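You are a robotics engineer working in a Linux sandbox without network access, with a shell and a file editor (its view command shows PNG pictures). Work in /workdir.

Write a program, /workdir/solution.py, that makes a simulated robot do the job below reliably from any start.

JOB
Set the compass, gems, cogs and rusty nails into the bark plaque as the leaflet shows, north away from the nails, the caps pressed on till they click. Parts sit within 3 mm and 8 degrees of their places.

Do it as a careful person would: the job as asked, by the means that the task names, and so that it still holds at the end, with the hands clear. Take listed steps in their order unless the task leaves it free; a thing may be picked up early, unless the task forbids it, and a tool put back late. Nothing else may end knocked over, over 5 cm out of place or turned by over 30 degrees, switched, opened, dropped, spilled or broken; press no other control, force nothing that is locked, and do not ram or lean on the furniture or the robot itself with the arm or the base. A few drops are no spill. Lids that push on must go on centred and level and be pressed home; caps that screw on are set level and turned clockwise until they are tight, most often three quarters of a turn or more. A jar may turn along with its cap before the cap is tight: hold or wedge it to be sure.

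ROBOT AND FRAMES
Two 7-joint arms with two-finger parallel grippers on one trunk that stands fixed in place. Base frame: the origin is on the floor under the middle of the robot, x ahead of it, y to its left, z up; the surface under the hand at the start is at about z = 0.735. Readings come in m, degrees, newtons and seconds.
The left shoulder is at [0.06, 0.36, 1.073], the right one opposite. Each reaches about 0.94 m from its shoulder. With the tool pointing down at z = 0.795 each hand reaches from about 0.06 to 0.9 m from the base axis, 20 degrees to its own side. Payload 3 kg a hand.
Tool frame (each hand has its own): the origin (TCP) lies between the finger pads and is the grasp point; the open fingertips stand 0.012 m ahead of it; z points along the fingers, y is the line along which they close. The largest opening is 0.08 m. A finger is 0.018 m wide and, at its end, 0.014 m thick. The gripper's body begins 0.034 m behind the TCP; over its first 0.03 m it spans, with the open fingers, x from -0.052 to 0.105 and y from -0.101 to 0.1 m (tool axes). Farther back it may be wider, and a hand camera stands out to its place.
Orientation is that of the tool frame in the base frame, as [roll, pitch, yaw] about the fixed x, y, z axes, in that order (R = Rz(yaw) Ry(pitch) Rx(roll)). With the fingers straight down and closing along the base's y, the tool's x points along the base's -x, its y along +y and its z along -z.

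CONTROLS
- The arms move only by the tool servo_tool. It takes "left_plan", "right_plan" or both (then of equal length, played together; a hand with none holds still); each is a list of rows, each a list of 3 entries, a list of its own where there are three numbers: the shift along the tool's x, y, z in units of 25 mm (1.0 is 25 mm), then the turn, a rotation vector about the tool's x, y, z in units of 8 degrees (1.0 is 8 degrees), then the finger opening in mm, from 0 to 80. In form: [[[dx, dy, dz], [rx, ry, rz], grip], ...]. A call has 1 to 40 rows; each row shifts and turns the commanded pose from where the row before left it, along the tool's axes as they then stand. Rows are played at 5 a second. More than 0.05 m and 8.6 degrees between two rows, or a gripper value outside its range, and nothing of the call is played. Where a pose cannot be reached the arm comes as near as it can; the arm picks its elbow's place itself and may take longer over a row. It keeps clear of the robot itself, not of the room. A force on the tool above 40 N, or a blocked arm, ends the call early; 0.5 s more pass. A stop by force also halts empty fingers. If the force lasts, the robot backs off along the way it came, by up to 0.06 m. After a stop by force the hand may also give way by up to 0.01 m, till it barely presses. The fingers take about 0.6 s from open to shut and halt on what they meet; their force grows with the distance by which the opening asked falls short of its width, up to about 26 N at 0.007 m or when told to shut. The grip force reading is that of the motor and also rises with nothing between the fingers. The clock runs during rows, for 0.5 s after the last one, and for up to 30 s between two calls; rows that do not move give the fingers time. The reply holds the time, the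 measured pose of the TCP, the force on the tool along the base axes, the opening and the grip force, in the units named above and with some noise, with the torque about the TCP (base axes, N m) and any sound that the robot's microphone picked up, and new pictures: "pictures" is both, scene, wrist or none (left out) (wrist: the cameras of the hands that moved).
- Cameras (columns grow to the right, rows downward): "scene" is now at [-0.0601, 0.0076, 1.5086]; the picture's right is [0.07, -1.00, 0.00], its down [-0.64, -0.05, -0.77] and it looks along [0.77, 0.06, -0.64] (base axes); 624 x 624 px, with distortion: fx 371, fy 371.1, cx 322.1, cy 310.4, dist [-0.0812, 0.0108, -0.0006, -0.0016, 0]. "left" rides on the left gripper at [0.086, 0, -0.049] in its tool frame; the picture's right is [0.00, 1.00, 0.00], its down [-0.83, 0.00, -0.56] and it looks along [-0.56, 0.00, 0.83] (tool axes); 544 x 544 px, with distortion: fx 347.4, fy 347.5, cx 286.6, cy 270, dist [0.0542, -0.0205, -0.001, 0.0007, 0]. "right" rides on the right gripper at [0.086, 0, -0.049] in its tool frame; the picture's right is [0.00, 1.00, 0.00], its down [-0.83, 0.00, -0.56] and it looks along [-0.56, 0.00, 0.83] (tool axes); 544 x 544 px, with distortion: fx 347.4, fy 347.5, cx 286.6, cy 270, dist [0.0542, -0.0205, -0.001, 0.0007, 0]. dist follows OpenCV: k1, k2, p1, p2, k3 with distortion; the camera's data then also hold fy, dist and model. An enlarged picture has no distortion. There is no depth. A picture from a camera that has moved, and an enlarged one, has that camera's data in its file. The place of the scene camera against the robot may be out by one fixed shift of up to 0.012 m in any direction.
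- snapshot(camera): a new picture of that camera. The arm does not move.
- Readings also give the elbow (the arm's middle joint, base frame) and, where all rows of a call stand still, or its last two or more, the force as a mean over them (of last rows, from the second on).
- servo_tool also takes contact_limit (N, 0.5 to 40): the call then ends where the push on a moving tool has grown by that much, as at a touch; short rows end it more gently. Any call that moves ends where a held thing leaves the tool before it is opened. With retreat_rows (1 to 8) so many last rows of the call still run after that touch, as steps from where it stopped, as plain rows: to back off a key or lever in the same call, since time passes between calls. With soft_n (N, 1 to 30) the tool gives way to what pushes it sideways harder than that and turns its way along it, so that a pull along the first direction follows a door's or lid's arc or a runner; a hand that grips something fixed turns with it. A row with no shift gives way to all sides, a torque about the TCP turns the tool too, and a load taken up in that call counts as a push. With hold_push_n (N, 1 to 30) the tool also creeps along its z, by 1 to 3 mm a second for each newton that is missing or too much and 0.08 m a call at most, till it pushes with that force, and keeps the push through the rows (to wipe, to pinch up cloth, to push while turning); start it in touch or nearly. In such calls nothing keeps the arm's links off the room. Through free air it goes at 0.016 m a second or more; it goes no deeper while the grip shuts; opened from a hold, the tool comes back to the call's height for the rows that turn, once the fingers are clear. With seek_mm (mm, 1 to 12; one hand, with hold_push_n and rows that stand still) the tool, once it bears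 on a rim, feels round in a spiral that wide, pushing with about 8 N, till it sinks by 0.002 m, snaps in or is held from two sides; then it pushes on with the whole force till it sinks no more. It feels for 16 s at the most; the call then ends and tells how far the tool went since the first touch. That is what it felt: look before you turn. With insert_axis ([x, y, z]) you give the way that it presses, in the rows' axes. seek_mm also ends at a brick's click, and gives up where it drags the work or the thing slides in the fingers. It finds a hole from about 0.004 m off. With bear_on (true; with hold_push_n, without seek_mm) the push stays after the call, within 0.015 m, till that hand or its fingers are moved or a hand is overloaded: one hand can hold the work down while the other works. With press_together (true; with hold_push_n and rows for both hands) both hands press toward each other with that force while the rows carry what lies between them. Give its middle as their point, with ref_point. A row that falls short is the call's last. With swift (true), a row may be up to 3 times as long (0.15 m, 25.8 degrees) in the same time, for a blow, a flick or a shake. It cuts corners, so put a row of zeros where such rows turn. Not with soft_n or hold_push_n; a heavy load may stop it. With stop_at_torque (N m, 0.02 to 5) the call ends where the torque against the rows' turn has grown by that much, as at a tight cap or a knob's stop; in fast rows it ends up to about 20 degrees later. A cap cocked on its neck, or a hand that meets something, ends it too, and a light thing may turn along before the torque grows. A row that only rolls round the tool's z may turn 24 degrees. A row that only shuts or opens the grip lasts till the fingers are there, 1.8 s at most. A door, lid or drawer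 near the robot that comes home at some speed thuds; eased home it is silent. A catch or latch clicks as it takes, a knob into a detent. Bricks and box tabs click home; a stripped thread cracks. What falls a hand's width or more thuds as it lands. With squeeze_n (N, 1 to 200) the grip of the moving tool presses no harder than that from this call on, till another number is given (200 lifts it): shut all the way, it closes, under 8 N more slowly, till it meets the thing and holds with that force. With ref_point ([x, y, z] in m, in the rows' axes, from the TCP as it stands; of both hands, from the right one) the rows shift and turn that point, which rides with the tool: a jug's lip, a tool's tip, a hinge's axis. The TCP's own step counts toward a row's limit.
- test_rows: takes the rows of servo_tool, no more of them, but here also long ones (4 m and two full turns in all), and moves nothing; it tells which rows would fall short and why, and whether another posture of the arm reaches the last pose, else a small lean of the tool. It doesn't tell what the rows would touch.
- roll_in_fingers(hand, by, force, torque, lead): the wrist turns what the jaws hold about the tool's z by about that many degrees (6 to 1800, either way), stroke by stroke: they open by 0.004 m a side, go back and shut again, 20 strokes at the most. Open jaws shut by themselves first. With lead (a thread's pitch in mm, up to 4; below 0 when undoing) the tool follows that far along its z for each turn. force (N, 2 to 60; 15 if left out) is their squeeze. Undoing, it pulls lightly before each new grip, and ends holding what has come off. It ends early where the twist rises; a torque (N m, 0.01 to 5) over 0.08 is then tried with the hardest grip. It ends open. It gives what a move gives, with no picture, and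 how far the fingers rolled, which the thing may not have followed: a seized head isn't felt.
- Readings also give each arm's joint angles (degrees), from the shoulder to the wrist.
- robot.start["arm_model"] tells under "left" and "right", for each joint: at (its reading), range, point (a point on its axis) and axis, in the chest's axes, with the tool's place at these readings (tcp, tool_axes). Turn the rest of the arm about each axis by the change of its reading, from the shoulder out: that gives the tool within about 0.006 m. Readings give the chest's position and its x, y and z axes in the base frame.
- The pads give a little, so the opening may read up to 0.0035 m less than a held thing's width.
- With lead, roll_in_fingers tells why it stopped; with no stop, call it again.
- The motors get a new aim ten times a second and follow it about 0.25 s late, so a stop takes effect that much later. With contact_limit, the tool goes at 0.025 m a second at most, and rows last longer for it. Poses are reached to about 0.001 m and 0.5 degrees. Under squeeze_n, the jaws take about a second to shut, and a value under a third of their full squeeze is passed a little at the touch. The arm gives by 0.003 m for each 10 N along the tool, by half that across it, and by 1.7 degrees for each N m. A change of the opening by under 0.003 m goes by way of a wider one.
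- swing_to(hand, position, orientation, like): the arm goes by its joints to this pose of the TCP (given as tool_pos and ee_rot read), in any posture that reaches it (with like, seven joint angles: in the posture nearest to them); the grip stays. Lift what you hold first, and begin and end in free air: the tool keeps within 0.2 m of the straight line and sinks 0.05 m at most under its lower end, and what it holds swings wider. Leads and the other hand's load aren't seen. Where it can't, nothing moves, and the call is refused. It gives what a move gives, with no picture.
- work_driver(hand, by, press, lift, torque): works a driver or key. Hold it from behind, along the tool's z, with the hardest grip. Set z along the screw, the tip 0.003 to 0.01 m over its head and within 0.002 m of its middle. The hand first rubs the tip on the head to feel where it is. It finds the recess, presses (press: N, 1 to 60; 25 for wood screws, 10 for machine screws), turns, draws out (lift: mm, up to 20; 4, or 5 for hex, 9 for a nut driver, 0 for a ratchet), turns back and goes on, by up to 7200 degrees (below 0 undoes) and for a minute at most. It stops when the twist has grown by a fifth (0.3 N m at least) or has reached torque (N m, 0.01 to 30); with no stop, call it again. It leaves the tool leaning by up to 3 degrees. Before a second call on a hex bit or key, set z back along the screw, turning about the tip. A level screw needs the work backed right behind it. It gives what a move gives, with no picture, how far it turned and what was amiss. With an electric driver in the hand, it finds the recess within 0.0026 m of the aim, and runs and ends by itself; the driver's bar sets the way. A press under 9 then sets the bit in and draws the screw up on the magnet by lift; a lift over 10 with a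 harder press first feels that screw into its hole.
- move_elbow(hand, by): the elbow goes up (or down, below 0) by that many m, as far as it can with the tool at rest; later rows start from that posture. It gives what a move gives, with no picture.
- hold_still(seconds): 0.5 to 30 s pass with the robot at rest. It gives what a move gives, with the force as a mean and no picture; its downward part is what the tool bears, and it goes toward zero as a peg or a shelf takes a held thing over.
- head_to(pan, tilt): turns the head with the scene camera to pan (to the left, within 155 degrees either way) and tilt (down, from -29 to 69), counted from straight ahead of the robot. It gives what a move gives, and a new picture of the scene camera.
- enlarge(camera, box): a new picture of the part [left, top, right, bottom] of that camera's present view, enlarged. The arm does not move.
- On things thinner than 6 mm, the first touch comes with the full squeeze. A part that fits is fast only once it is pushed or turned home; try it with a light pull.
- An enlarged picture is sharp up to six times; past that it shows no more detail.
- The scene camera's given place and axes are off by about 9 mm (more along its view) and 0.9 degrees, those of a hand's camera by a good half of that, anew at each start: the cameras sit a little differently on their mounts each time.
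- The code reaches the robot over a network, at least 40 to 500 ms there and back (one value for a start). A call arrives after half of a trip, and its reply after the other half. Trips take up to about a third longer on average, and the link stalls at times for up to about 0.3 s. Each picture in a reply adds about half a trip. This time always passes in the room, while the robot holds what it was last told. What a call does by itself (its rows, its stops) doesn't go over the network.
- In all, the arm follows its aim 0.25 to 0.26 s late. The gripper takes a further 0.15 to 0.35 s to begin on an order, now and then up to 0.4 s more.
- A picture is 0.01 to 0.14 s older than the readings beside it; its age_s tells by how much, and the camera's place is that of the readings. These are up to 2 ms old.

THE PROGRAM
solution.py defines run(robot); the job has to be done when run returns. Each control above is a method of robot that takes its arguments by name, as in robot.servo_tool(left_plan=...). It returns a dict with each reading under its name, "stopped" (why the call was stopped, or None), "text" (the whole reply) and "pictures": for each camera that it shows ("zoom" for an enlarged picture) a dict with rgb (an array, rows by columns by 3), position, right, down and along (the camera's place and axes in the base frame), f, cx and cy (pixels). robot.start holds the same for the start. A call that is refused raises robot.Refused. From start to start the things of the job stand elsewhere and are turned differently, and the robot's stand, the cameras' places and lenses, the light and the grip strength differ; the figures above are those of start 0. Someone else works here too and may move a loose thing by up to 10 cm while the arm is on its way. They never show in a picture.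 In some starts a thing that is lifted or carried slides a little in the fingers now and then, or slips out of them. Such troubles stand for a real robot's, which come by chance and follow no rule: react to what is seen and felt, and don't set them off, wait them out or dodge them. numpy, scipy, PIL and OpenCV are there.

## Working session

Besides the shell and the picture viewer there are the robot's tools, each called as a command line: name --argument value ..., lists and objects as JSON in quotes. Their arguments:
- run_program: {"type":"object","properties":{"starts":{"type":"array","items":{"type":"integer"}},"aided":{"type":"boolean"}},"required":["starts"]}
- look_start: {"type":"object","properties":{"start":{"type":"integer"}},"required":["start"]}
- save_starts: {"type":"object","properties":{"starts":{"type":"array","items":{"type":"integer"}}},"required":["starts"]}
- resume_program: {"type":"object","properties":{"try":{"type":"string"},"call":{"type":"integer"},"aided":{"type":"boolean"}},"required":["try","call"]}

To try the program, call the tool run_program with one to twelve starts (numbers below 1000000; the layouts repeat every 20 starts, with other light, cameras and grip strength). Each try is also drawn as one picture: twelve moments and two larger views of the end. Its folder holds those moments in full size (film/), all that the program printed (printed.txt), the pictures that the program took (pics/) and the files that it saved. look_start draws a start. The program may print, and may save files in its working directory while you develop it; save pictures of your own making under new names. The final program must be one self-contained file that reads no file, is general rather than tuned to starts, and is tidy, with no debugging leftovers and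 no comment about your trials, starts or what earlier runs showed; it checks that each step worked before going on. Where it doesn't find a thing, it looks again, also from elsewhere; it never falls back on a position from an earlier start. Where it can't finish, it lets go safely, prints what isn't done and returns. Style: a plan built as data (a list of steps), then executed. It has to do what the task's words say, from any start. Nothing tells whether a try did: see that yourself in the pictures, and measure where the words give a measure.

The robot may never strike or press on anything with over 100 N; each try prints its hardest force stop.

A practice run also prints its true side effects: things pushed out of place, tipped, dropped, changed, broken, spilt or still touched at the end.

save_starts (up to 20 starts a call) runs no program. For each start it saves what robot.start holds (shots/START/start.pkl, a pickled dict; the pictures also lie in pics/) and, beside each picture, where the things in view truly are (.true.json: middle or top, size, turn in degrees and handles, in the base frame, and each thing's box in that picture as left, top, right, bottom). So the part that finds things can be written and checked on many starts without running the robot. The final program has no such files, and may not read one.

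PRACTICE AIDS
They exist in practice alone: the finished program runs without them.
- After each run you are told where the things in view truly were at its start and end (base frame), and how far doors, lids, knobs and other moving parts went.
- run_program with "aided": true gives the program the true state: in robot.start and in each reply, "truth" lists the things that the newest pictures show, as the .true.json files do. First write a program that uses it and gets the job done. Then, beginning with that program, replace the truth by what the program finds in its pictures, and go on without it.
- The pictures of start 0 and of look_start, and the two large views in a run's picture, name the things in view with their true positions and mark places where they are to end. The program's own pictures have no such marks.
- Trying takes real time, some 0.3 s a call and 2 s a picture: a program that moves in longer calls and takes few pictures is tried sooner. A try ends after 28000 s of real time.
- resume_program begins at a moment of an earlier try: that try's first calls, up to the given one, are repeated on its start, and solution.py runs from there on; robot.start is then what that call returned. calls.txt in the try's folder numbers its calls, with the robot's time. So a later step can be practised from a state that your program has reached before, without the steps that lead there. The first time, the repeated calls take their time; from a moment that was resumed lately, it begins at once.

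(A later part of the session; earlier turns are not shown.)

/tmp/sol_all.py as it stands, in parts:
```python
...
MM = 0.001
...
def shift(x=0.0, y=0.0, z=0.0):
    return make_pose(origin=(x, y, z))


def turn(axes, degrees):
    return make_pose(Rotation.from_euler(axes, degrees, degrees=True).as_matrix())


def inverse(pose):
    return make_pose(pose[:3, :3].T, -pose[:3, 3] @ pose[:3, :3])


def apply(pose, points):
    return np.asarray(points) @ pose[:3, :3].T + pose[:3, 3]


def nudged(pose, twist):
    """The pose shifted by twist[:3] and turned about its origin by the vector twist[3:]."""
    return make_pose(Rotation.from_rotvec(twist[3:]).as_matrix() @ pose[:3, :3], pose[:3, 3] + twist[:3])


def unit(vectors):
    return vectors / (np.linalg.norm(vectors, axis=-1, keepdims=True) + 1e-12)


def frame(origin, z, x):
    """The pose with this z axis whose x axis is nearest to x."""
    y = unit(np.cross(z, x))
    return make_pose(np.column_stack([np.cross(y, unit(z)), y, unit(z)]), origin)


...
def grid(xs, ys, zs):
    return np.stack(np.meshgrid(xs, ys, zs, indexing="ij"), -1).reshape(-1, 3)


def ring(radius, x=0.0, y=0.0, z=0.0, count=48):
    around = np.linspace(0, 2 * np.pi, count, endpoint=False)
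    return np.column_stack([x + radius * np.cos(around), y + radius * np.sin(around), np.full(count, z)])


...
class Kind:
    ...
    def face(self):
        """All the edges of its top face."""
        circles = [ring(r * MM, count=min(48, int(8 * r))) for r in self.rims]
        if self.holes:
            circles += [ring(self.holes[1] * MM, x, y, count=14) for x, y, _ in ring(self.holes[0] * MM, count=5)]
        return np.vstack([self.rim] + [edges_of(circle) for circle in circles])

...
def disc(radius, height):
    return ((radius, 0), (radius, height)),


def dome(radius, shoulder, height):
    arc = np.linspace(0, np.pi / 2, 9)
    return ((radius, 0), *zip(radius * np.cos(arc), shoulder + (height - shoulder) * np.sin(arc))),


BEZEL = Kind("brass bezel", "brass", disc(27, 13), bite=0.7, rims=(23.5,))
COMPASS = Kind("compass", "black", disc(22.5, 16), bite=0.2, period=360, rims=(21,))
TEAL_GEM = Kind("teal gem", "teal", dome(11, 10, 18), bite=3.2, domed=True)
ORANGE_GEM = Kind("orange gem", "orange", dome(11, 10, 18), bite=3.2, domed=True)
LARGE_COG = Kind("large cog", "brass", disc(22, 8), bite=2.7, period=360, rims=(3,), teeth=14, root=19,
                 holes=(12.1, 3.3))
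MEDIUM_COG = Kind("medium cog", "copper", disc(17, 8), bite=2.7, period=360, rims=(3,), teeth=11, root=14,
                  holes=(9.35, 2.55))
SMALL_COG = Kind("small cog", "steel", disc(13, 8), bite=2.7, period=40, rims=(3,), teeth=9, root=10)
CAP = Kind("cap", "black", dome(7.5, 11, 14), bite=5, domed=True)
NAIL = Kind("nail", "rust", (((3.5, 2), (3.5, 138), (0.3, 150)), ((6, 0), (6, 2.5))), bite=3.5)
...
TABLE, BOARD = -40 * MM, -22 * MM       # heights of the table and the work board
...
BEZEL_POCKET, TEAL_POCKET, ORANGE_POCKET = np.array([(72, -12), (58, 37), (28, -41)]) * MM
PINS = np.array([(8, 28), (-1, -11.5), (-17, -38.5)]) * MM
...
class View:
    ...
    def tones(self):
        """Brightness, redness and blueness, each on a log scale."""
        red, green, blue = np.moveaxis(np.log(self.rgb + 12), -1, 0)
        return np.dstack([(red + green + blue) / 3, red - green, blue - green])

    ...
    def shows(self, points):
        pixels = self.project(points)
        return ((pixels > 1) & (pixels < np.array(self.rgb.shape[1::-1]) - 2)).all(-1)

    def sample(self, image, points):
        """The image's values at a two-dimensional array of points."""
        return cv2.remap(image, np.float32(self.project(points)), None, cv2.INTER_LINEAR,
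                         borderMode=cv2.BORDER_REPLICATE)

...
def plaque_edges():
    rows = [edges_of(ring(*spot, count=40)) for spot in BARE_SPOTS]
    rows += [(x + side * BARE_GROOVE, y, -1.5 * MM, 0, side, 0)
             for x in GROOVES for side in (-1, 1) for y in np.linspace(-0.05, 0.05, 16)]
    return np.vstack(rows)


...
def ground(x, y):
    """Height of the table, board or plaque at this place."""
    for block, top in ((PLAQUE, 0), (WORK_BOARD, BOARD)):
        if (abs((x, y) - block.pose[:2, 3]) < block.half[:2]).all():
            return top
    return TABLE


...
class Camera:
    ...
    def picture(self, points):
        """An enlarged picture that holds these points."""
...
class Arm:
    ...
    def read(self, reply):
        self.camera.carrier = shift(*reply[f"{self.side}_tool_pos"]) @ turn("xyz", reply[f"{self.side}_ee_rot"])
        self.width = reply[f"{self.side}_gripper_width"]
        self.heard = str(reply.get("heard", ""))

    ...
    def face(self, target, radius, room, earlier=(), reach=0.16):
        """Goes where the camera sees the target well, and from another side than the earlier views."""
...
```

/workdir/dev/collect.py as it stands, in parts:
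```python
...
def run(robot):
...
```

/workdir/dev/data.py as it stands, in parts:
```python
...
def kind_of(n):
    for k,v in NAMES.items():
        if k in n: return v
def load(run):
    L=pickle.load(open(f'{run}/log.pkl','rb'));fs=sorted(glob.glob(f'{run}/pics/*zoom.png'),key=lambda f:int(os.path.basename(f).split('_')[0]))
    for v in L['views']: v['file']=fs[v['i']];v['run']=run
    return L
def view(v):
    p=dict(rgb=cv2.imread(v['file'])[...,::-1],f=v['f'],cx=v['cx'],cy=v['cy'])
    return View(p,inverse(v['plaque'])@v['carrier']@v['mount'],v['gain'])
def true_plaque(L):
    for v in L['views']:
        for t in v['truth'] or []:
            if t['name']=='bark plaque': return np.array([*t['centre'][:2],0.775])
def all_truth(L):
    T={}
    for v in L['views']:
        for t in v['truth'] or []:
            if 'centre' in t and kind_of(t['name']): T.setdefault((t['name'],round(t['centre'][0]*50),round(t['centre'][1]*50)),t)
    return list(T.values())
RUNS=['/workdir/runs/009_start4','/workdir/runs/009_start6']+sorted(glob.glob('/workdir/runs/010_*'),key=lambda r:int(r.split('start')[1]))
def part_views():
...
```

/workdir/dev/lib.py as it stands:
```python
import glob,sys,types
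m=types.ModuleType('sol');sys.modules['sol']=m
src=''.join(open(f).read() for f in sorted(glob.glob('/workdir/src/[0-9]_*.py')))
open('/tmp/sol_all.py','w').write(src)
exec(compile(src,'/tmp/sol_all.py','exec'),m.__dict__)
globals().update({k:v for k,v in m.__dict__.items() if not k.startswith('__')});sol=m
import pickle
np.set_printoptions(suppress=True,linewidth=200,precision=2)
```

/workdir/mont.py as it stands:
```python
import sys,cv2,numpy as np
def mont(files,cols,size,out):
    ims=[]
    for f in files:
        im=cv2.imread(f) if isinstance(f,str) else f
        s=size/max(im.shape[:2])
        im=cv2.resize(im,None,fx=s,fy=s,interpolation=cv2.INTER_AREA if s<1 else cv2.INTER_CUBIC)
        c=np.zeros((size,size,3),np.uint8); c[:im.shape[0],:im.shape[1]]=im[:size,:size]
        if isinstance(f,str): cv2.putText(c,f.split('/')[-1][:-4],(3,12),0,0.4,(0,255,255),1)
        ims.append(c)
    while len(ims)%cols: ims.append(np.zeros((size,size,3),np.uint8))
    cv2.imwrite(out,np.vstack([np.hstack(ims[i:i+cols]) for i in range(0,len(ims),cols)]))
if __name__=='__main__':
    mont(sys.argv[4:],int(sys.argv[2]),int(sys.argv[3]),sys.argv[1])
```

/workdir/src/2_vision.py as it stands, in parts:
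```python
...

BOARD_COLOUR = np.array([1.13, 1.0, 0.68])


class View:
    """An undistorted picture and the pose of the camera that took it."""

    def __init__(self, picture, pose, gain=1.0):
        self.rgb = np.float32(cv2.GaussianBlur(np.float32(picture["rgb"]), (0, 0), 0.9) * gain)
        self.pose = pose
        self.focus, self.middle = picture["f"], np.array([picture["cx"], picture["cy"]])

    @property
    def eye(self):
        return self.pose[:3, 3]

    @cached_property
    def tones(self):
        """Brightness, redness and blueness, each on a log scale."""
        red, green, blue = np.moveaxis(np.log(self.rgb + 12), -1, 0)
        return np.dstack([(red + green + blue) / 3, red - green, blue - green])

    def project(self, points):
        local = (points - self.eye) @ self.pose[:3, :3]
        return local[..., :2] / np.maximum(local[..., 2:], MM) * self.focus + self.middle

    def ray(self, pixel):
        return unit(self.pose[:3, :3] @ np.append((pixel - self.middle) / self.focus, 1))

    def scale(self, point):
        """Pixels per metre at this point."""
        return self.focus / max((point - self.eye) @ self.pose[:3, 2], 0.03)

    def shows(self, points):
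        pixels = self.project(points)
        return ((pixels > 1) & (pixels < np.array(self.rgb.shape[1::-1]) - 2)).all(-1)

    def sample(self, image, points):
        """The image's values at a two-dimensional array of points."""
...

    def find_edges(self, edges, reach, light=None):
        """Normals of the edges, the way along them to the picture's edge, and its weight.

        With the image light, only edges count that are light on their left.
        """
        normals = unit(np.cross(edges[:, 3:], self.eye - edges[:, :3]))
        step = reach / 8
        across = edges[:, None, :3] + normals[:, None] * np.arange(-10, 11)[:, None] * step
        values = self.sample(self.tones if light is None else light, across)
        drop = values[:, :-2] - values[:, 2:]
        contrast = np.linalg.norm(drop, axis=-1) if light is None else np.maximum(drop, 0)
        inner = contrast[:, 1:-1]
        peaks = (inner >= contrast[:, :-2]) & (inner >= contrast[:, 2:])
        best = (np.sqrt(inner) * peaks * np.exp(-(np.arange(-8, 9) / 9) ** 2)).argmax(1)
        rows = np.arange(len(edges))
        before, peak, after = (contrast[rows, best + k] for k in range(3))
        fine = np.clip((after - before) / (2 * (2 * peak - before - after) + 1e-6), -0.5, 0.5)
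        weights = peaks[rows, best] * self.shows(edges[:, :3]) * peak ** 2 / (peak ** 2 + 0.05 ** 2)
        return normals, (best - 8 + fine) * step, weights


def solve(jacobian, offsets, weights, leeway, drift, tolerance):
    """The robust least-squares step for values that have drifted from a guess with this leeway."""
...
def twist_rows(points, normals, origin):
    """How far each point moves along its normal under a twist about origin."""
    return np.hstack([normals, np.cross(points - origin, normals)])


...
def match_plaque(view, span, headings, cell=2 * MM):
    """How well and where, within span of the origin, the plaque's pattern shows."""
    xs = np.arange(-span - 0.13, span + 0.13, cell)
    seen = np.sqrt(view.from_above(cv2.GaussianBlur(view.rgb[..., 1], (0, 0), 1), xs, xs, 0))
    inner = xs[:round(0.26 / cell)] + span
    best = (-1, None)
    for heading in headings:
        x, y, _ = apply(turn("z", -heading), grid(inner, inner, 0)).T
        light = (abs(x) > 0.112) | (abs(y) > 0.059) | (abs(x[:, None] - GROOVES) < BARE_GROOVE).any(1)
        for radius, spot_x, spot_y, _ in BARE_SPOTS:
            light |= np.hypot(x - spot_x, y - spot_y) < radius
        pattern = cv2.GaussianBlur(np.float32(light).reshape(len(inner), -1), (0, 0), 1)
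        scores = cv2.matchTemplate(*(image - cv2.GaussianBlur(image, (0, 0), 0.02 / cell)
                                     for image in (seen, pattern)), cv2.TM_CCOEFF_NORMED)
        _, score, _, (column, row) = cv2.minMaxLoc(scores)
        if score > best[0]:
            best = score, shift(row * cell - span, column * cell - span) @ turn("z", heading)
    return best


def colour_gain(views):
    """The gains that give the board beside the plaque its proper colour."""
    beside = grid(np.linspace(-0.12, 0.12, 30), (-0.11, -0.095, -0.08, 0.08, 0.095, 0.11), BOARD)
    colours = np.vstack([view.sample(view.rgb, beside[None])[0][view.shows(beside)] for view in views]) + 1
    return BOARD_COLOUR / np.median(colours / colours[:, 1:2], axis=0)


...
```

View /tmp/a.png

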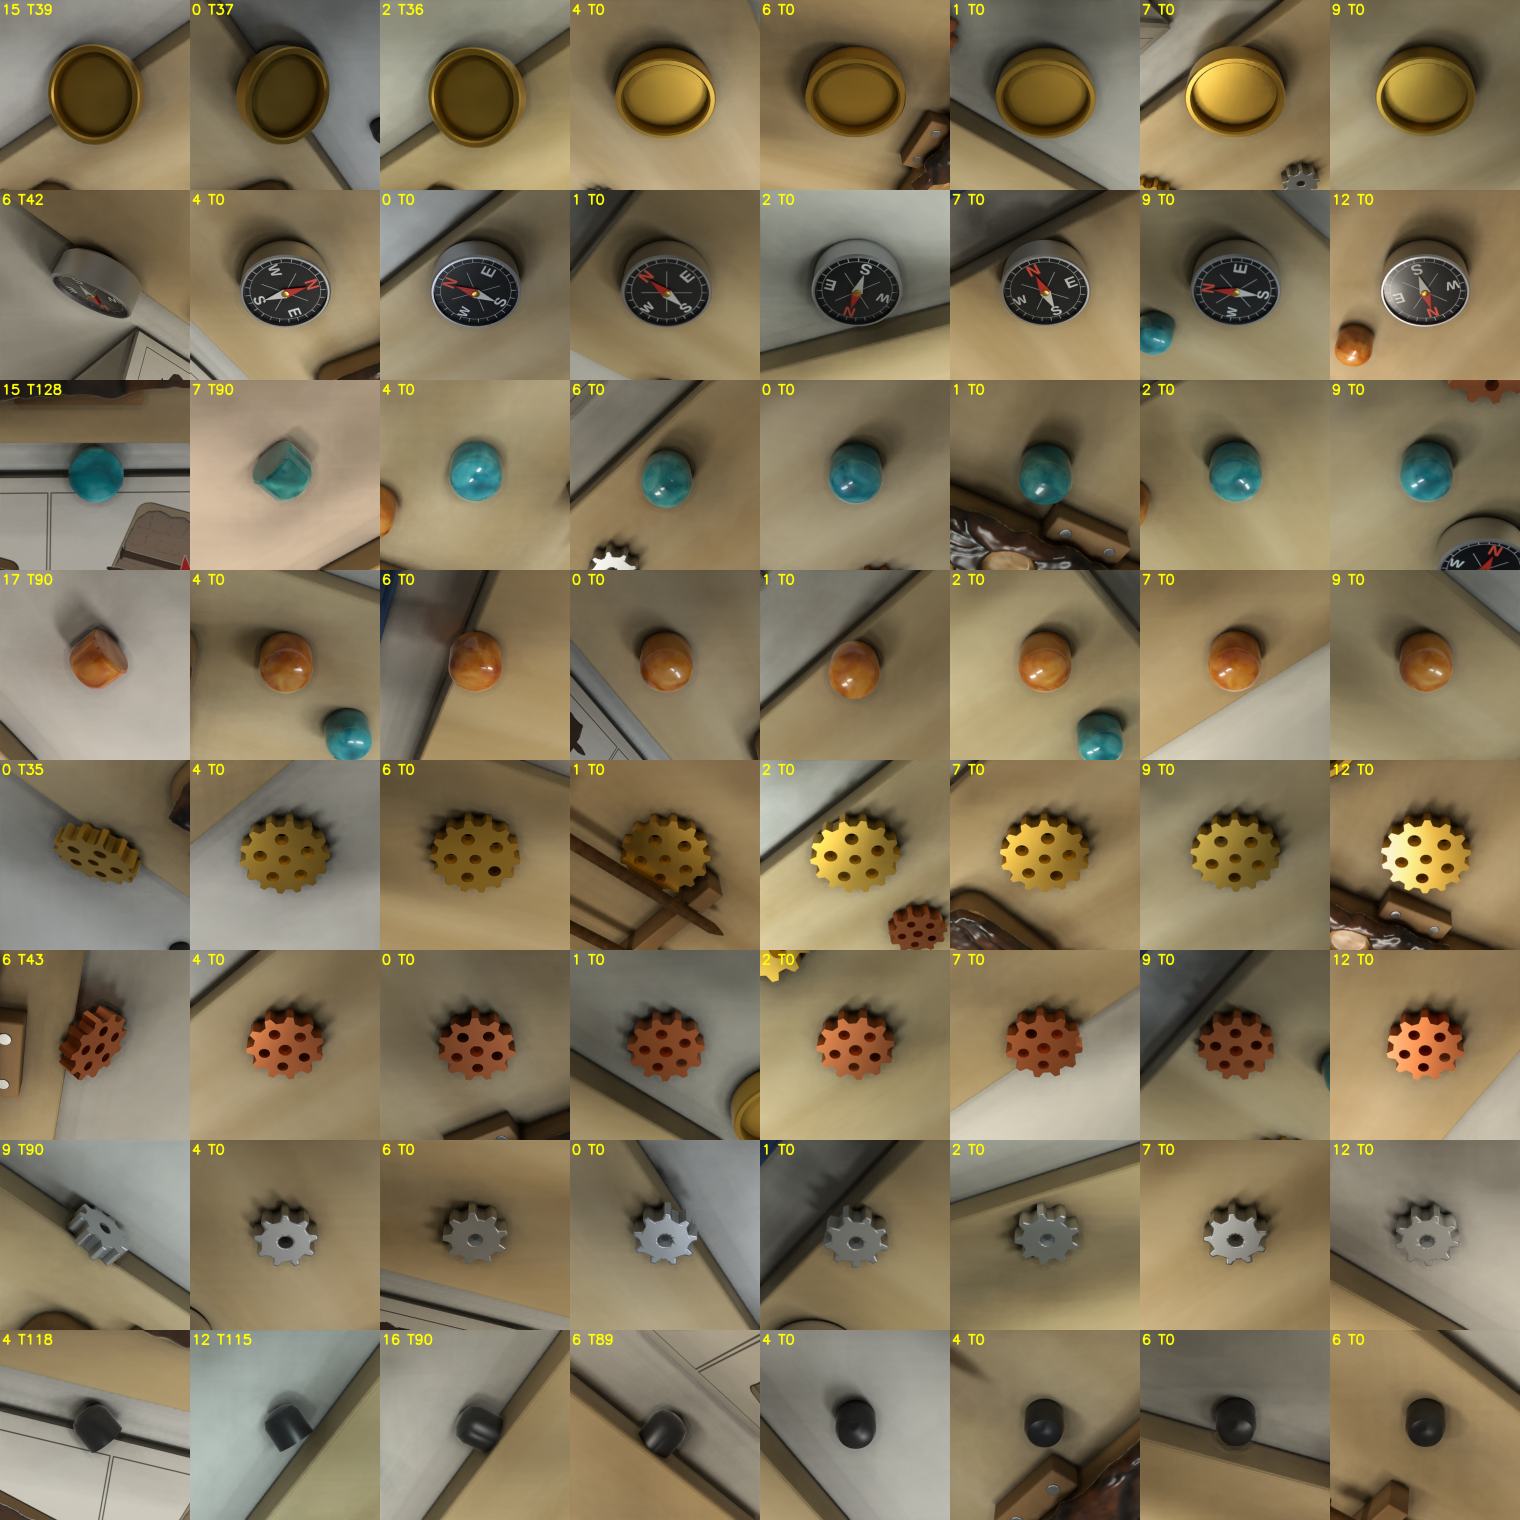

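```bash
cd /workdir/dev && cat > dims.py <<'E'
from data import *
P=part_views()
# average orthographic face pictures of the cogs in their own frame
ims=[]
for k in (LARGE_COG,MEDIUM_COG,SMALL_COG,COMPASS):
  for p in [p for p in P if p['kind'] is k and not p['t']['tilt']][3:5]:
    v=view(p['vs'][0]);c=p['c'].copy();c[2]=ground(*c[:2])+k.height/2
    pose=shift(*c)@turn('z',p['t']['yaw'])
    xs=np.linspace(-1,1,500)*(k.radius+3*MM)
    pts=apply(pose,grid(xs,xs,k.height/2)).reshape(500,500,3).transpose(1,0,2)[::-1]
    im=np.clip(v.sample(v.rgb,pts)*1.4,0,255).astype(np.uint8)[...,::-1].copy()
    for x,y in k.face[:,:2]: cv2.circle(im,(int(250+x/xs[-1]*250),int(250-y/xs[-1]*250)),2,(255,0,255),-1)
    ims.append(im)
mont(ims,4,380,'/tmp/a.png')
E
python3 dims.py
```

```text
(no output)
```

View /tmp/a.png

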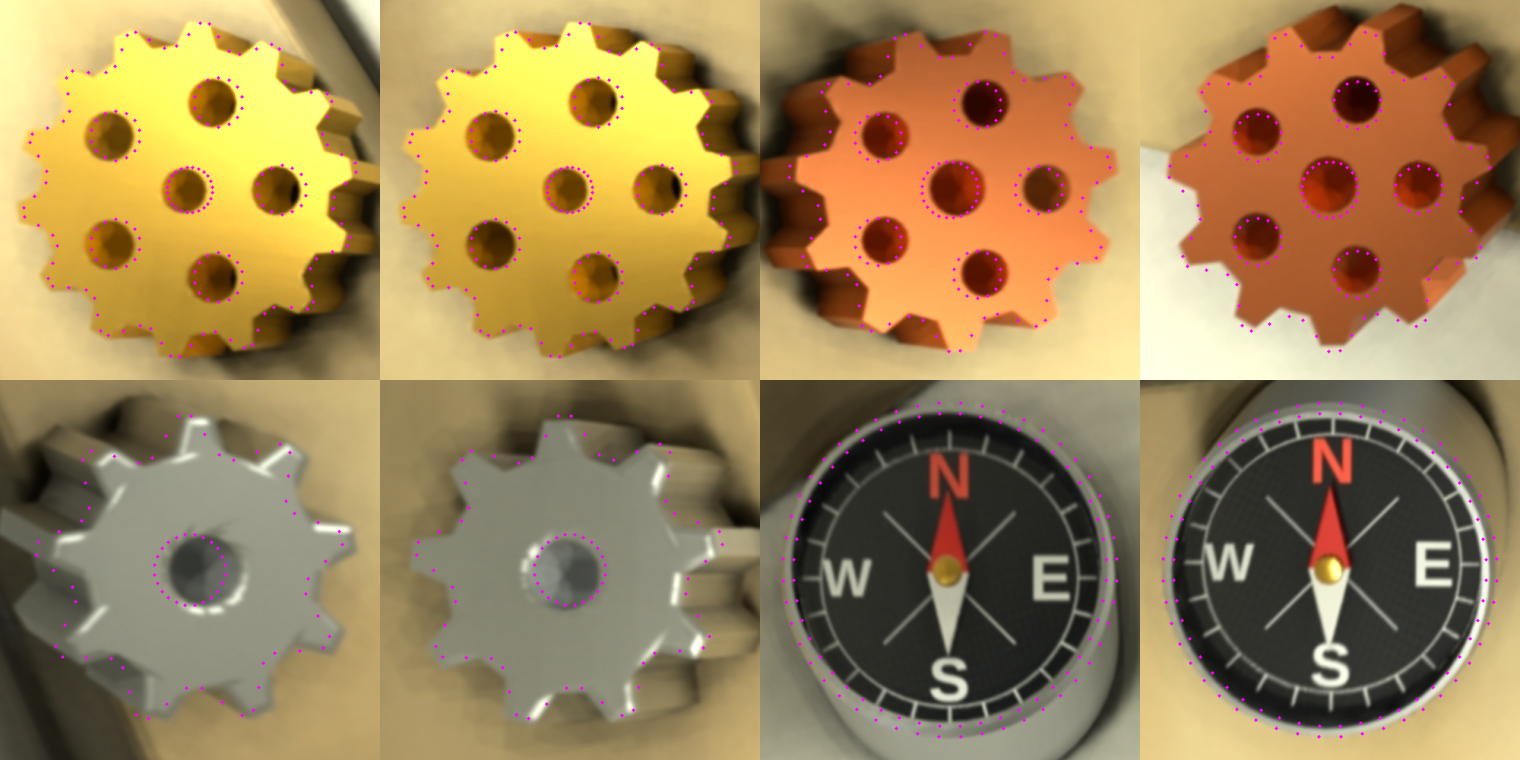

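```bash
cd /workdir/dev && cat > cols.py <<'E'
from data import *
from collections import defaultdict
S=defaultdict(list)
for r in RUNS:
    L=load(r);tp=true_plaque(L);T=all_truth(L)
    for v in L['views']:
        if not (v['tag']=='survey' or v['tag'][:1]==('part',)): continue
        V=view(v);cam='S' if v['cam']=='scene' else 'W'
        b=np.median(V.tones[...,0])
        for t in (T if cam=='S' else [v['tag'][2]]):
            k=kind_of(t['name']);c=np.array(t['centre'])-tp
            if not V.shows(c): continue
            F=frame(c,V.eye-c,np.array([0,1.,0]))
            pts=apply(F,np.vstack([ring(f*k.radius,count=16) for f in (.3,.45,.6)])) if k is not NAIL else c+grid(0,np.linspace(-.04,.04,30),0)
            S[cam,k.name].append(np.median(V.sample(V.tones,pts[None])[0],0)-(b,0,0))
        for n,pts in (('board',grid(np.linspace(-.13,.14,30),np.linspace(-.35,-.1,30),BOARD)),('table',grid(np.linspace(-.22,-.16,10),np.linspace(-.35,.35,90),TABLE)),('front',grid(-.145,np.linspace(-.35,.35,190),-.031)),('rail',grid(np.linspace(-.03,.09,50),(.15,.25),-.0105))):
            pts=pts[V.shows(pts)]
            if len(pts)>20: S[cam,n].append(np.median(V.sample(V.tones,pts[None])[0],0)-(b,0,0))
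for k in sorted(S):
    a=np.array(S[k]);print(k,len(a),' '.join('[%.2f %.2f %.2f]'%tuple(np.percentile(a[:,i],(0,50,100) if k[1] not in('board','table','front','rail') else (5,50,95))) for i in range(3)))
E
python3 cols.py
```

```text
('S', 'board') 26 [-0.02 0.00 0.03] [0.11 0.12 0.12] [-0.37 -0.36 -0.35]
('S', 'brass bezel') 25 [-0.89 -0.71 -0.54] [0.23 0.24 0.26] [-0.96 -0.91 -0.86]
('S', 'cap') 56 [-1.46 -1.07 0.02] [-0.01 0.02 0.13] [-0.39 -0.13 -0.08]
('S', 'compass') 17 [-1.23 -0.85 -0.37] [-0.03 -0.00 0.02] [-0.13 -0.08 -0.06]
('S', 'front') 39 [-0.90 -0.81 -0.74] [0.12 0.13 0.14] [-0.40 -0.37 -0.35]
('S', 'large cog') 16 [-0.96 -0.71 -0.45] [0.22 0.24 0.29] [-0.94 -0.91 -0.85]
('S', 'medium cog') 16 [-0.99 -0.73 -0.60] [0.52 0.55 0.57] [-0.58 -0.55 -0.53]
('S', 'nail') 58 [-1.07 -0.96 -0.79] [0.31 0.33 0.35] [-0.60 -0.56 -0.50]
('S', 'orange gem') 16 [-0.65 -0.46 -0.33] [0.42 0.46 0.55] [-0.88 -0.84 -0.76]
('S', 'rail') 26 [-0.36 -0.27 -0.20] [0.22 0.24 0.25] [-0.50 -0.49 -0.47]
('S', 'small cog') 19 [-0.36 -0.28 -0.05] [-0.01 0.01 0.02] [-0.15 -0.13 -0.11]
('S', 'table') 39 [0.13 0.16 0.22] [0.01 0.01 0.01] [-0.16 -0.15 -0.14]
('S', 'teal gem') 17 [-0.87 -0.39 -0.31] [-1.32 -0.72 -0.66] [-0.10 -0.08 -0.02]
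('W', 'board') 87 [-0.08 0.04 0.24] [0.11 0.12 0.13] [-0.37 -0.36 -0.34]
('W', 'brass bezel') 16 [-0.87 -0.25 0.34] [0.12 0.22 0.29] [-1.01 -0.90 -0.74]
('W', 'cap') 78 [-1.31 -1.01 -0.18] [-0.02 0.00 0.13] [-0.38 -0.09 -0.07]
('W', 'compass') 14 [-1.25 -0.89 -0.21] [-0.02 -0.01 0.02] [-0.13 -0.09 -0.06]
('W', 'front') 58 [-0.70 -0.27 0.29] [0.09 0.11 0.13] [-0.37 -0.35 -0.31]
('W', 'large cog') 14 [-0.67 -0.26 0.29] [0.16 0.22 0.24] [-0.94 -0.88 -0.70]
('W', 'medium cog') 14 [-0.54 -0.33 -0.04] [0.49 0.53 0.55] [-0.60 -0.55 -0.51]
('W', 'nail') 13 [-0.94 -0.87 -0.83] [0.31 0.33 0.34] [-0.58 -0.54 -0.51]
('W', 'orange gem') 26 [-0.67 -0.46 -0.24] [0.40 0.46 0.54] [-0.86 -0.73 -0.62]
('W', 'rail') 14 [-0.32 -0.29 -0.25] [0.23 0.24 0.25] [-0.47 -0.46 -0.44]
('W', 'small cog') 14 [-0.34 0.09 0.27] [-0.02 -0.01 0.03] [-0.17 -0.11 -0.09]
('W', 'table') 71 [-0.02 0.14 0.33] [0.00 0.01 0.05] [-0.18 -0.15 -0.13]
('W', 'teal gem') 26 [-0.63 -0.36 -0.15] [-1.14 -0.70 -0.57] [-0.11 -0.07 -0.02]
```

```bash
cd /workdir && python3 - <<'E'
s=open('src/2_vision.py').read()
s=s.replace("BOARD_COLOUR = np.array([1.13, 1.0, 0.68])","BOARD_COLOUR = np.array([158, 140, 95])")
s=s.replace("    return BOARD_COLOUR / np.median(colours / colours[:, 1:2], axis=0)","    return BOARD_COLOUR / np.median(colours / colours[:, 1:2], axis=0) / np.percentile(colours[:, 1], 70)")
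open('src/2_vision.py','w').write(s)
s=open('dev/data.py').read()
s=s.replace("""    return L
def view""","""    if run.split('/')[-1][:3] in ('009','010'):
        for cam in ('scene','left','right'):
            vs=[v for v in L['views'] if v['cam']==cam]
            for v in vs: v['plaque'],v['mount'],v['gain']=vs[-1]['plaque'],vs[-1]['mount'],1
            g=colour_gain([view(v) for v in vs if v['tag'] in ('cal','headcal')])
            for v in vs: v['gain']=g
    return L
def view""")
open('dev/data.py','w').write(s)
E
cd dev && sed -i 's/b=np.median(V.tones\[...,0\])/b=0/' cols.py && python3 cols.py
```

```text
('S', 'board') 26 [4.85 4.87 4.89] [0.11 0.11 0.12] [-0.36 -0.36 -0.35]
('S', 'brass bezel') 25 [4.02 4.17 4.34] [0.22 0.23 0.25] [-0.90 -0.87 -0.85]
('S', 'cap') 56 [3.49 3.84 4.90] [-0.01 0.02 0.12] [-0.38 -0.13 -0.08]
('S', 'compass') 17 [3.66 4.04 4.50] [-0.03 -0.00 0.02] [-0.12 -0.08 -0.06]
('S', 'front') 39 [4.00 4.09 4.16] [0.11 0.12 0.13] [-0.38 -0.36 -0.35]
('S', 'large cog') 16 [3.95 4.19 4.44] [0.21 0.23 0.29] [-0.89 -0.87 -0.85]
('S', 'medium cog') 16 [3.93 4.17 4.28] [0.51 0.54 0.55] [-0.55 -0.53 -0.51]
('S', 'nail') 58 [3.89 3.96 4.11] [0.30 0.32 0.34] [-0.57 -0.53 -0.47]
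('S', 'orange gem') 16 [4.26 4.41 4.58] [0.41 0.45 0.52] [-0.87 -0.80 -0.72]
('S', 'rail') 26 [4.56 4.63 4.67] [0.22 0.23 0.25] [-0.49 -0.48 -0.47]
('S', 'small cog') 19 [4.51 4.60 4.82] [-0.01 0.00 0.02] [-0.15 -0.13 -0.11]
('S', 'table') 39 [5.01 5.03 5.10] [0.00 0.01 0.01] [-0.16 -0.15 -0.14]
('S', 'teal gem') 17 [4.01 4.50 4.57] [-1.28 -0.70 -0.65] [-0.10 -0.08 -0.02]
('W', 'board') 87 [4.55 4.75 4.90] [0.10 0.11 0.13] [-0.37 -0.35 -0.34]
('W', 'brass bezel') 16 [3.89 4.34 5.03] [0.12 0.22 0.28] [-0.98 -0.89 -0.73]
('W', 'cap') 78 [3.44 3.74 4.60] [-0.02 0.00 0.13] [-0.38 -0.09 -0.07]
('W', 'compass') 14 [3.39 3.76 4.40] [-0.02 -0.01 0.02] [-0.13 -0.09 -0.06]
('W', 'front') 58 [4.04 4.44 5.07] [0.09 0.11 0.13] [-0.37 -0.34 -0.31]
('W', 'large cog') 14 [4.12 4.35 4.92] [0.16 0.22 0.24] [-0.92 -0.87 -0.72]
('W', 'medium cog') 14 [3.87 4.33 4.73] [0.48 0.53 0.54] [-0.57 -0.54 -0.50]
('W', 'nail') 13 [3.81 3.91 4.02] [0.30 0.32 0.33] [-0.60 -0.54 -0.51]
('W', 'orange gem') 26 [4.13 4.30 4.64] [0.39 0.45 0.52] [-0.85 -0.71 -0.61]
('W', 'rail') 14 [4.42 4.50 4.56] [0.23 0.23 0.24] [-0.47 -0.46 -0.45]
('W', 'small cog') 14 [4.51 4.83 4.97] [-0.02 -0.01 0.02] [-0.17 -0.11 -0.09]
('W', 'table') 71 [4.54 4.95 5.10] [0.00 0.01 0.05] [-0.18 -0.15 -0.13]
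('W', 'teal gem') 26 [4.10 4.34 4.67] [-1.15 -0.69 -0.57] [-0.11 -0.07 -0.02]
```

```bash
cd /workdir && python3 - <<'E'
s=open('src/2_vision.py').read()
s=s.replace('''BOARD_COLOUR = np.array([158, 140, 95])
''','''BOARD_COLOUR = np.array([158, 140, 95])
COLOURS = {     # ranges of brightness, redness and blueness
    "brass": ((3.6, 5.6), (0.10, 0.28), (-1.20, -0.72)),
    "copper": ((3.4, 5.4), (0.47, 0.70), (-0.58, -0.42)),
    "steel": ((4.2, 5.6), (-0.03, 0.03), (-0.18, 0.00)),
    "black": ((2.0, 4.0), (-0.04, 0.04), (-0.15, 0.05)),
    "teal": ((3.4, 5.4), (-2.00, -0.35), (-0.30, 0.20)),
    "orange": ((3.8, 5.2), (0.38, 0.66), (-1.10, -0.66)),
    "rust": ((3.4, 4.2), (0.29, 0.38), (-0.60, -0.42)),
}
''')
s=s.replace('''    def project(self, points):
''','''    @cached_property
    def grain(self):
        """How clearly an edge runs through each pixel, as a vector at twice the angle of its normal."""
        across, down = (cv2.Sobel(self.tones, -1, *order, scale=1 / 8) for order in ((1, 0), (0, 1)))
        xx, yy, xy = ((a * b).sum(-1) for a, b in ((across, across), (down, down), (across, down)))
        return np.dstack([xx - yy, 2 * xy]) / (xx + yy + 0.025 ** 2)[..., None]

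    def likeness(self, colour):
        """From 0 to 1, how much each pixel is of this colour."""
        low, high = np.float32(COLOURS[colour]).T
        excess = (self.tones - np.clip(self.tones, low, high)) / np.float32((0.2, 0.05, 0.07))
        return np.exp(-(excess ** 2).sum(-1))

    def project(self, points):
''')
s=s.replace('''    def find_edges(self''','''    def edge_grain(self, edges):
        """The grain that these edges would give."""
        x, y = unit(self.project(edges[:, :3] + edges[:, 3:] * MM) - self.project(edges[:, :3])).T
        return np.float32(np.column_stack([y * y - x * x, -2 * x * y]))

    def find_edges(self''')
s=s.replace('''class View:''','''def blur(image, width):
    return cv2.GaussianBlur(image, (0, 0), width)


class View:''')
s=s.replace('np.float32(cv2.GaussianBlur(np.float32(picture["rgb"]), (0, 0), 0.9) * gain)','np.float32(blur(np.float32(picture["rgb"]), 0.9) * gain)')
s=s.replace('cv2.GaussianBlur(view.rgb[..., 1], (0, 0), 1)','blur(view.rgb[..., 1], 1)').replace('cv2.GaussianBlur(np.float32(light).reshape(len(inner), -1), (0, 0), 1)','blur(np.float32(light).reshape(len(inner), -1), 1)').replace('cv2.GaussianBlur(image, (0, 0), 0.02 / cell)','blur(image, 0.02 / cell)')
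open('src/2_vision.py','w').write(s)
E
cat > src/3_find.py <<'E'


# ------------------------------------------------------------------------------- finding parts

def leeway(shift_mm, tilt, spin):
    """How far a pose may be off, in mm and degrees."""
    return np.append(np.broadcast_to(shift_mm, 3) * MM, np.radians([tilt, tilt, spin]))


def refine(kind, pose, views, room_for_error):
    """Moves the pose until the part's edges lie on those in the views."""
    drift = np.zeros(6)
    for reach in np.array([2, 2, 1.5, 1.5, 1, 1, 0.8]) * MM:
        equations = []
        for view in views:
            edges = kind.edges(pose, view.eye)
            normals, offsets, weights = view.find_edges(edges, reach)
            equations.append(np.column_stack([twist_rows(edges[:, :3], normals, pose[:3, 3]), offsets, weights]))
        table = np.vstack(equations)
        step = solve(table[:, :6], table[:, 6], table[:, 7], room_for_error, drift, reach / 4)
        drift += step
        pose = nudged(pose, step)
    return pose


def agreement(kind, pose, views):
    """The share of the part's edges that the views show where this pose has them."""
    shares = []
    for view in views:
        edges = kind.edges(pose, view.eye)
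        _, offsets, weights = view.find_edges(edges, 0.8 * MM)
        along = (view.sample(view.grain, edges[None, :, :3])[0] * view.edge_grain(edges)).sum(1)
        shares.append(np.mean((weights > 0) * np.exp(-(offsets / (0.4 * MM)) ** 2) * np.clip(2 * along, 0, 1)))
    return np.mean(shares)
E
cd dev && cat > dims2.py <<'E'
from data import *
import dataclasses
from scipy.optimize import least_squares
P=part_views()
def run(k,make,x0):
    ps=[p for p in P if p['kind'] is k and not p['t']['tilt']]
    D=[]
    for p in ps:
        vs=[view(v) for v in p['vs']]
        c=p['c'].copy()
        if k is NAIL: pose=shift(*c)@turn('x',90)
        else: pose=shift(*c)@turn('z',p['t']['yaw'])
        D.append([vs,pose,pose,p['run']])
    x=np.array(x0,float)
    for it in range(5):
        kk=make(x);A=[];b=[]
        for d in D:
            d[2]=refine(kk,d[1],d[0],leeway((3,3,.5),.5,3))
            if agreement(kk,d[2],d[0])<.4: continue
            T=[]
            for v in d[0]:
                e=kk.edges(d[2],v.eye);n,o,w=v.find_edges(e,.8*MM)
                cols=[]
                for j in range(len(x)):
                    e2=make(x+np.eye(len(x))[j]*.1).edges(d[2],v.eye)
                    px,px2=v.project(e[:,:3]),v.project(e2[:,:3])
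                    idx=np.linalg.norm(px[:,None]-px2[None],axis=2).argmin(1) if len(e2)!=len(e) else np.arange(len(e))
                    cols.append(((e2[idx,:3]-e[:,:3])*n).sum(1)/.1/MM)
                w=np.sqrt(w/(1+(o/.25/MM)**2))
                T.append(np.column_stack([n[:,:2],*cols,o/MM])*w[:,None])
            T=np.vstack(T);Q=T[:,2:]-T[:,:2]@np.linalg.lstsq(T[:,:2],T[:,2:],rcond=None)[0]
            A.append(Q)
        A=np.vstack(A);x+=np.linalg.solve(A[:,:-1].T@A[:,:-1]+np.eye(len(x)),A[:,:-1].T@A[:,-1])
    err=np.array([(d[2][:3,3]-d[1][:3,3])/MM for d in D])
    print(k.name,x,'err med',np.median(err,0),'agree',np.array([agreement(kk,d[2],d[0]) for d in D]).round(2))
R=dataclasses.replace
run(BEZEL,lambda x:R(BEZEL,bodies=disc(x[0],x[1]),rims=(x[2],)),[27,13,23.5])
run(COMPASS,lambda x:R(COMPASS,bodies=disc(x[0],x[1]),rims=(x[2],)),[22.5,16,21])
run(TEAL_GEM,lambda x:R(TEAL_GEM,bodies=dome(*x)),[11,10,18])
run(ORANGE_GEM,lambda x:R(ORANGE_GEM,bodies=dome(*x)),[11,10,18])
run(CAP,lambda x:R(CAP,bodies=dome(*x)),[7.5,11,14])
run(LARGE_COG,lambda x:R(LARGE_COG,bodies=disc(x[0],8),root=x[1],rims=(x[2],),holes=(x[3],x[4])),[22,19,3.01,12.1,3.3])
run(MEDIUM_COG,lambda x:R(MEDIUM_COG,bodies=disc(x[0],8),root=x[1],rims=(x[2],),holes=(x[3],x[4])),[17,14,3.01,9.35,2.55])
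run(SMALL_COG,lambda x:R(SMALL_COG,bodies=disc(x[0],8),root=x[1],rims=(x[2],)),[13,10,3.01])
run(NAIL,lambda x:R(NAIL,bodies=(((x[0],2),(x[0],x[1]),(0.3,150)),((x[2],0),(x[2],x[3])))),[3.5,138,6,2.5])
E
time python3 dims2.py; python3 - <<'E'
from data import *
P=part_views()
ims=[]
for p in [p for p in P if p['kind'] is NAIL][:3]:
    v=view(p['vs'][0]);pose=refine(NAIL,shift(*p['c'])@turn('x',90),[v],leeway(3,1,1))
    im=np.clip(v.rgb,0,255).astype(np.uint8)[...,::-1].copy()
    for x,y in v.project(NAIL.edges(pose,v.eye)[:,:3]): cv2.circle(im,(round(x),round(y)),0,(255,0,255),-1)
    ims.append(im)
mont(ims,3,544,'/tmp/a.png')
E
```

```text
brass bezel [27.31 11.01 23.34] err med [ 0.72  1.02 -0.33] agree [0.96 0.92 0.93 0.95 0.94 0.9  0.96 0.9  0.95 0.95]
compass [22.2  15.83 20.96] err med [-0.03  0.57 -0.77] agree [0.8  0.77 0.58 0.65 0.79 0.74 0.88 0.85 0.78 0.5  0.78 0.79]
teal gem [10.83 10.8  17.12] err med [0.1  0.1  0.98] agree [0.8  0.79 0.82 0.75 0.86 0.79 0.78 0.79 0.77 0.79 0.87]
orange gem [10.8  10.79 17.  ] err med [0.17 0.08 0.94] agree [0.85 0.88 0.83 0.87 0.89 0.84 0.83 0.84 0.82 0.78 0.77 0.82]
cap [ 7.32 10.21 12.51] err med [0.11 0.04 0.04] agree [0.8  0.83 0.79 0.85 0.7  0.79 0.73 0.72 0.81 0.78 0.77 0.86 0.83 0.83 0.86 0.86 0.82 0.76 0.86 0.82 0.81 0.84 0.8  0.82 0.78 0.8  0.84 0.83 0.82 0.84 0.81 0.79 0.78 0.71 0.8 ]
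large cog [22.06 19.09  2.86 12.15  3.21] err med [-0.28  0.28  0.08] agree [0.97 0.96 0.89 0.95 0.96 0.94 0.94 0.95 0.97 0.94 0.97 0.96]
medium cog [17.06 14.07  2.87  9.4   2.46] err med [0.27 0.46 0.02] agree [0.97 0.97 0.97 0.97 0.95 0.95 0.95 0.98 0.97 0.98 0.98 0.99]
small cog [12.86  9.91  3.07] err med [ 0.4   0.4  -0.05] agree [0.88 0.92 0.84 0.89 0.81 0.81 0.79 0.77 0.79 0.75 0.82 0.77]
nail [  2.97 138.43   5.7    1.74] err med [-0.35 -0.21  0.04] agree [0.83 0.83 0.8  0.76 0.84 0.84 0.86 0.84 0.8  0.82 0.81 0.81 0.83]
real	0m18.543s
user	0m17.561s
sys	0m1.136s
```

View /tmp/a.png

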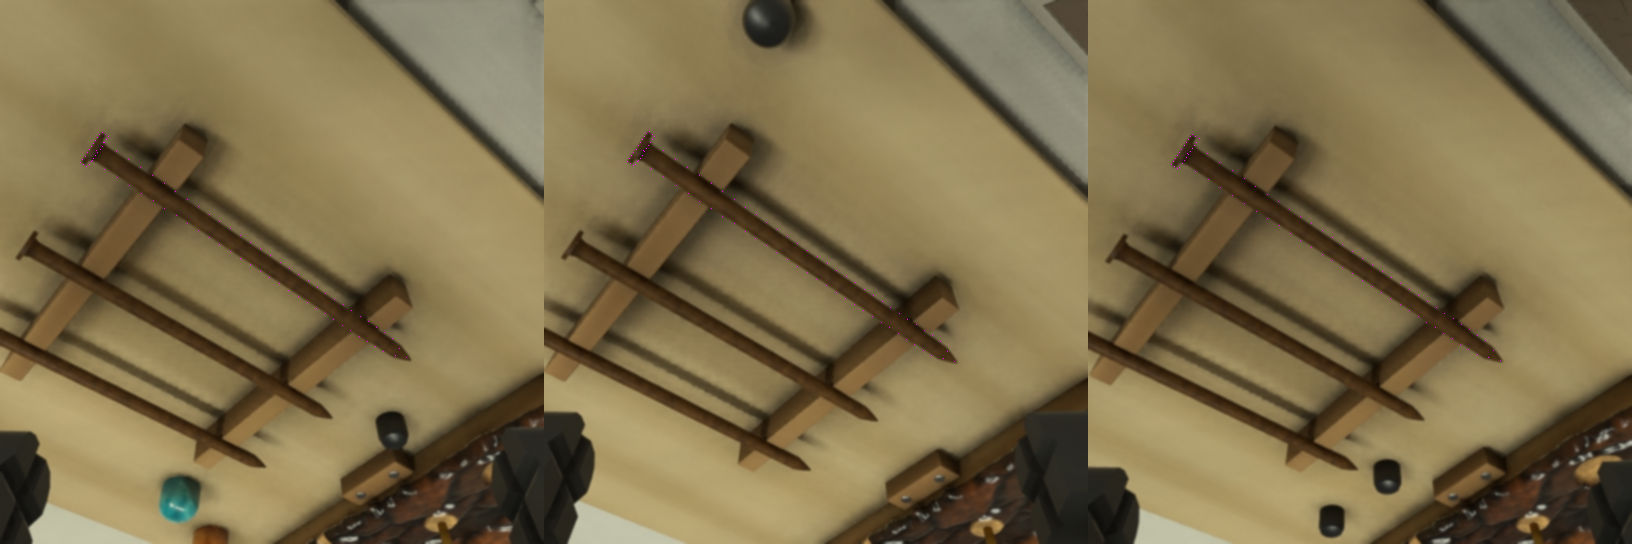

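```bash
cd /workdir/dev && cat > calfit.py <<'E'
from data import *
D=[]
for r in RUNS[::2]:
    L=load(r);tp=true_plaque(L)
    for cam in ('left','right'):
        vs=[v for v in L['views'] if v['cam']==cam and v['tag']=='cal']
        D.append(([(dict(rgb=cv2.imread(v['file'])[...,::-1],f=v['f'],cx=v['cx'],cy=v['cy']),v['carrier']) for v in vs],shift(*tp),vs[0]['mount']))
def setp(x):
    x=x*MM
    sol.BARE_SPOTS=[(x[0],*BEZEL_POCKET,x[1]),(x[2],*TEAL_POCKET,x[1]),(x[2],*ORANGE_POCKET,x[1])]+[(x[3],*p,x[4]) for p in PINS]
    sol.BARE_GROOVE=x[5]
    e=plaque_edges();e[240:,2]=x[6];return e
x=np.array([27.5,-2,11.5,8.2,0,4,-1.5])
mounts=[d[2] for d in D]
VS=[[View(p,np.eye(4)) for p,c in d[0]] for d in D]
for it in range(6):
    e=setp(x);de=[(setp(x+np.eye(7)[j])-e)[:,:3]/MM for j in range(7)];setp(x);A=[];back=[]
    for i,(shots,pl,_) in enumerate(D):
        T=[]
        for v,(p,c) in zip(VS[i],shots): v.pose=inverse(pl)@c@mounts[i]
        gain=colour_gain(VS[i])
        for v in VS[i]:
            light=np.float32(np.sqrt(np.maximum(v.rgb@(gain*(-0.1,1,-0.8)),0))/8)
            n,o,w=v.find_edges(e,1.5*MM,light);w=np.sqrt(w/(1+(o/.3/MM)**2))
            bc=(twist_rows(e[:,:3],n,v.eye).reshape(-1,3)@v.pose[:3,:3]).reshape(-1,6)
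            T.append(np.column_stack([-bc,*[(d*n).sum(1) for d in de],o/MM])*w[:,None])
        T=np.vstack(T);S=np.linalg.lstsq(T[:,:6],T[:,6:],rcond=None)[0];A.append(T[:,6:]-T[:,:6]@S);back.append(S)
    A=np.vstack(A);dx=np.linalg.lstsq(A[:,:-1],A[:,-1],rcond=None)[0];x=x+dx
    mounts=[m@nudged(np.eye(4),(S[:,-1]-S[:,:-1]@dx)*MM) for m,S in zip(mounts,back)]
    print(x,A[:,-1].std())
E
python3 calfit.py
```

```text
[27.66 -2.37 11.62  8.48 -0.28  3.9  -1.92] 0.14850645502932516
[27.73 -2.6  11.67  8.58 -0.48  3.86 -2.19] 0.14097358166106574
[27.77 -2.73 11.7   8.63 -0.59  3.84 -2.35] 0.13913902948349885
[27.78 -2.81 11.71  8.66 -0.65  3.83 -2.44] 0.1382797137412541
[27.79 -2.85 11.72  8.67 -0.69  3.82 -2.5 ] 0.1378778412570004
[27.79 -2.88 11.72  8.68 -0.71  3.82 -2.54] 0.1378307322748213
```

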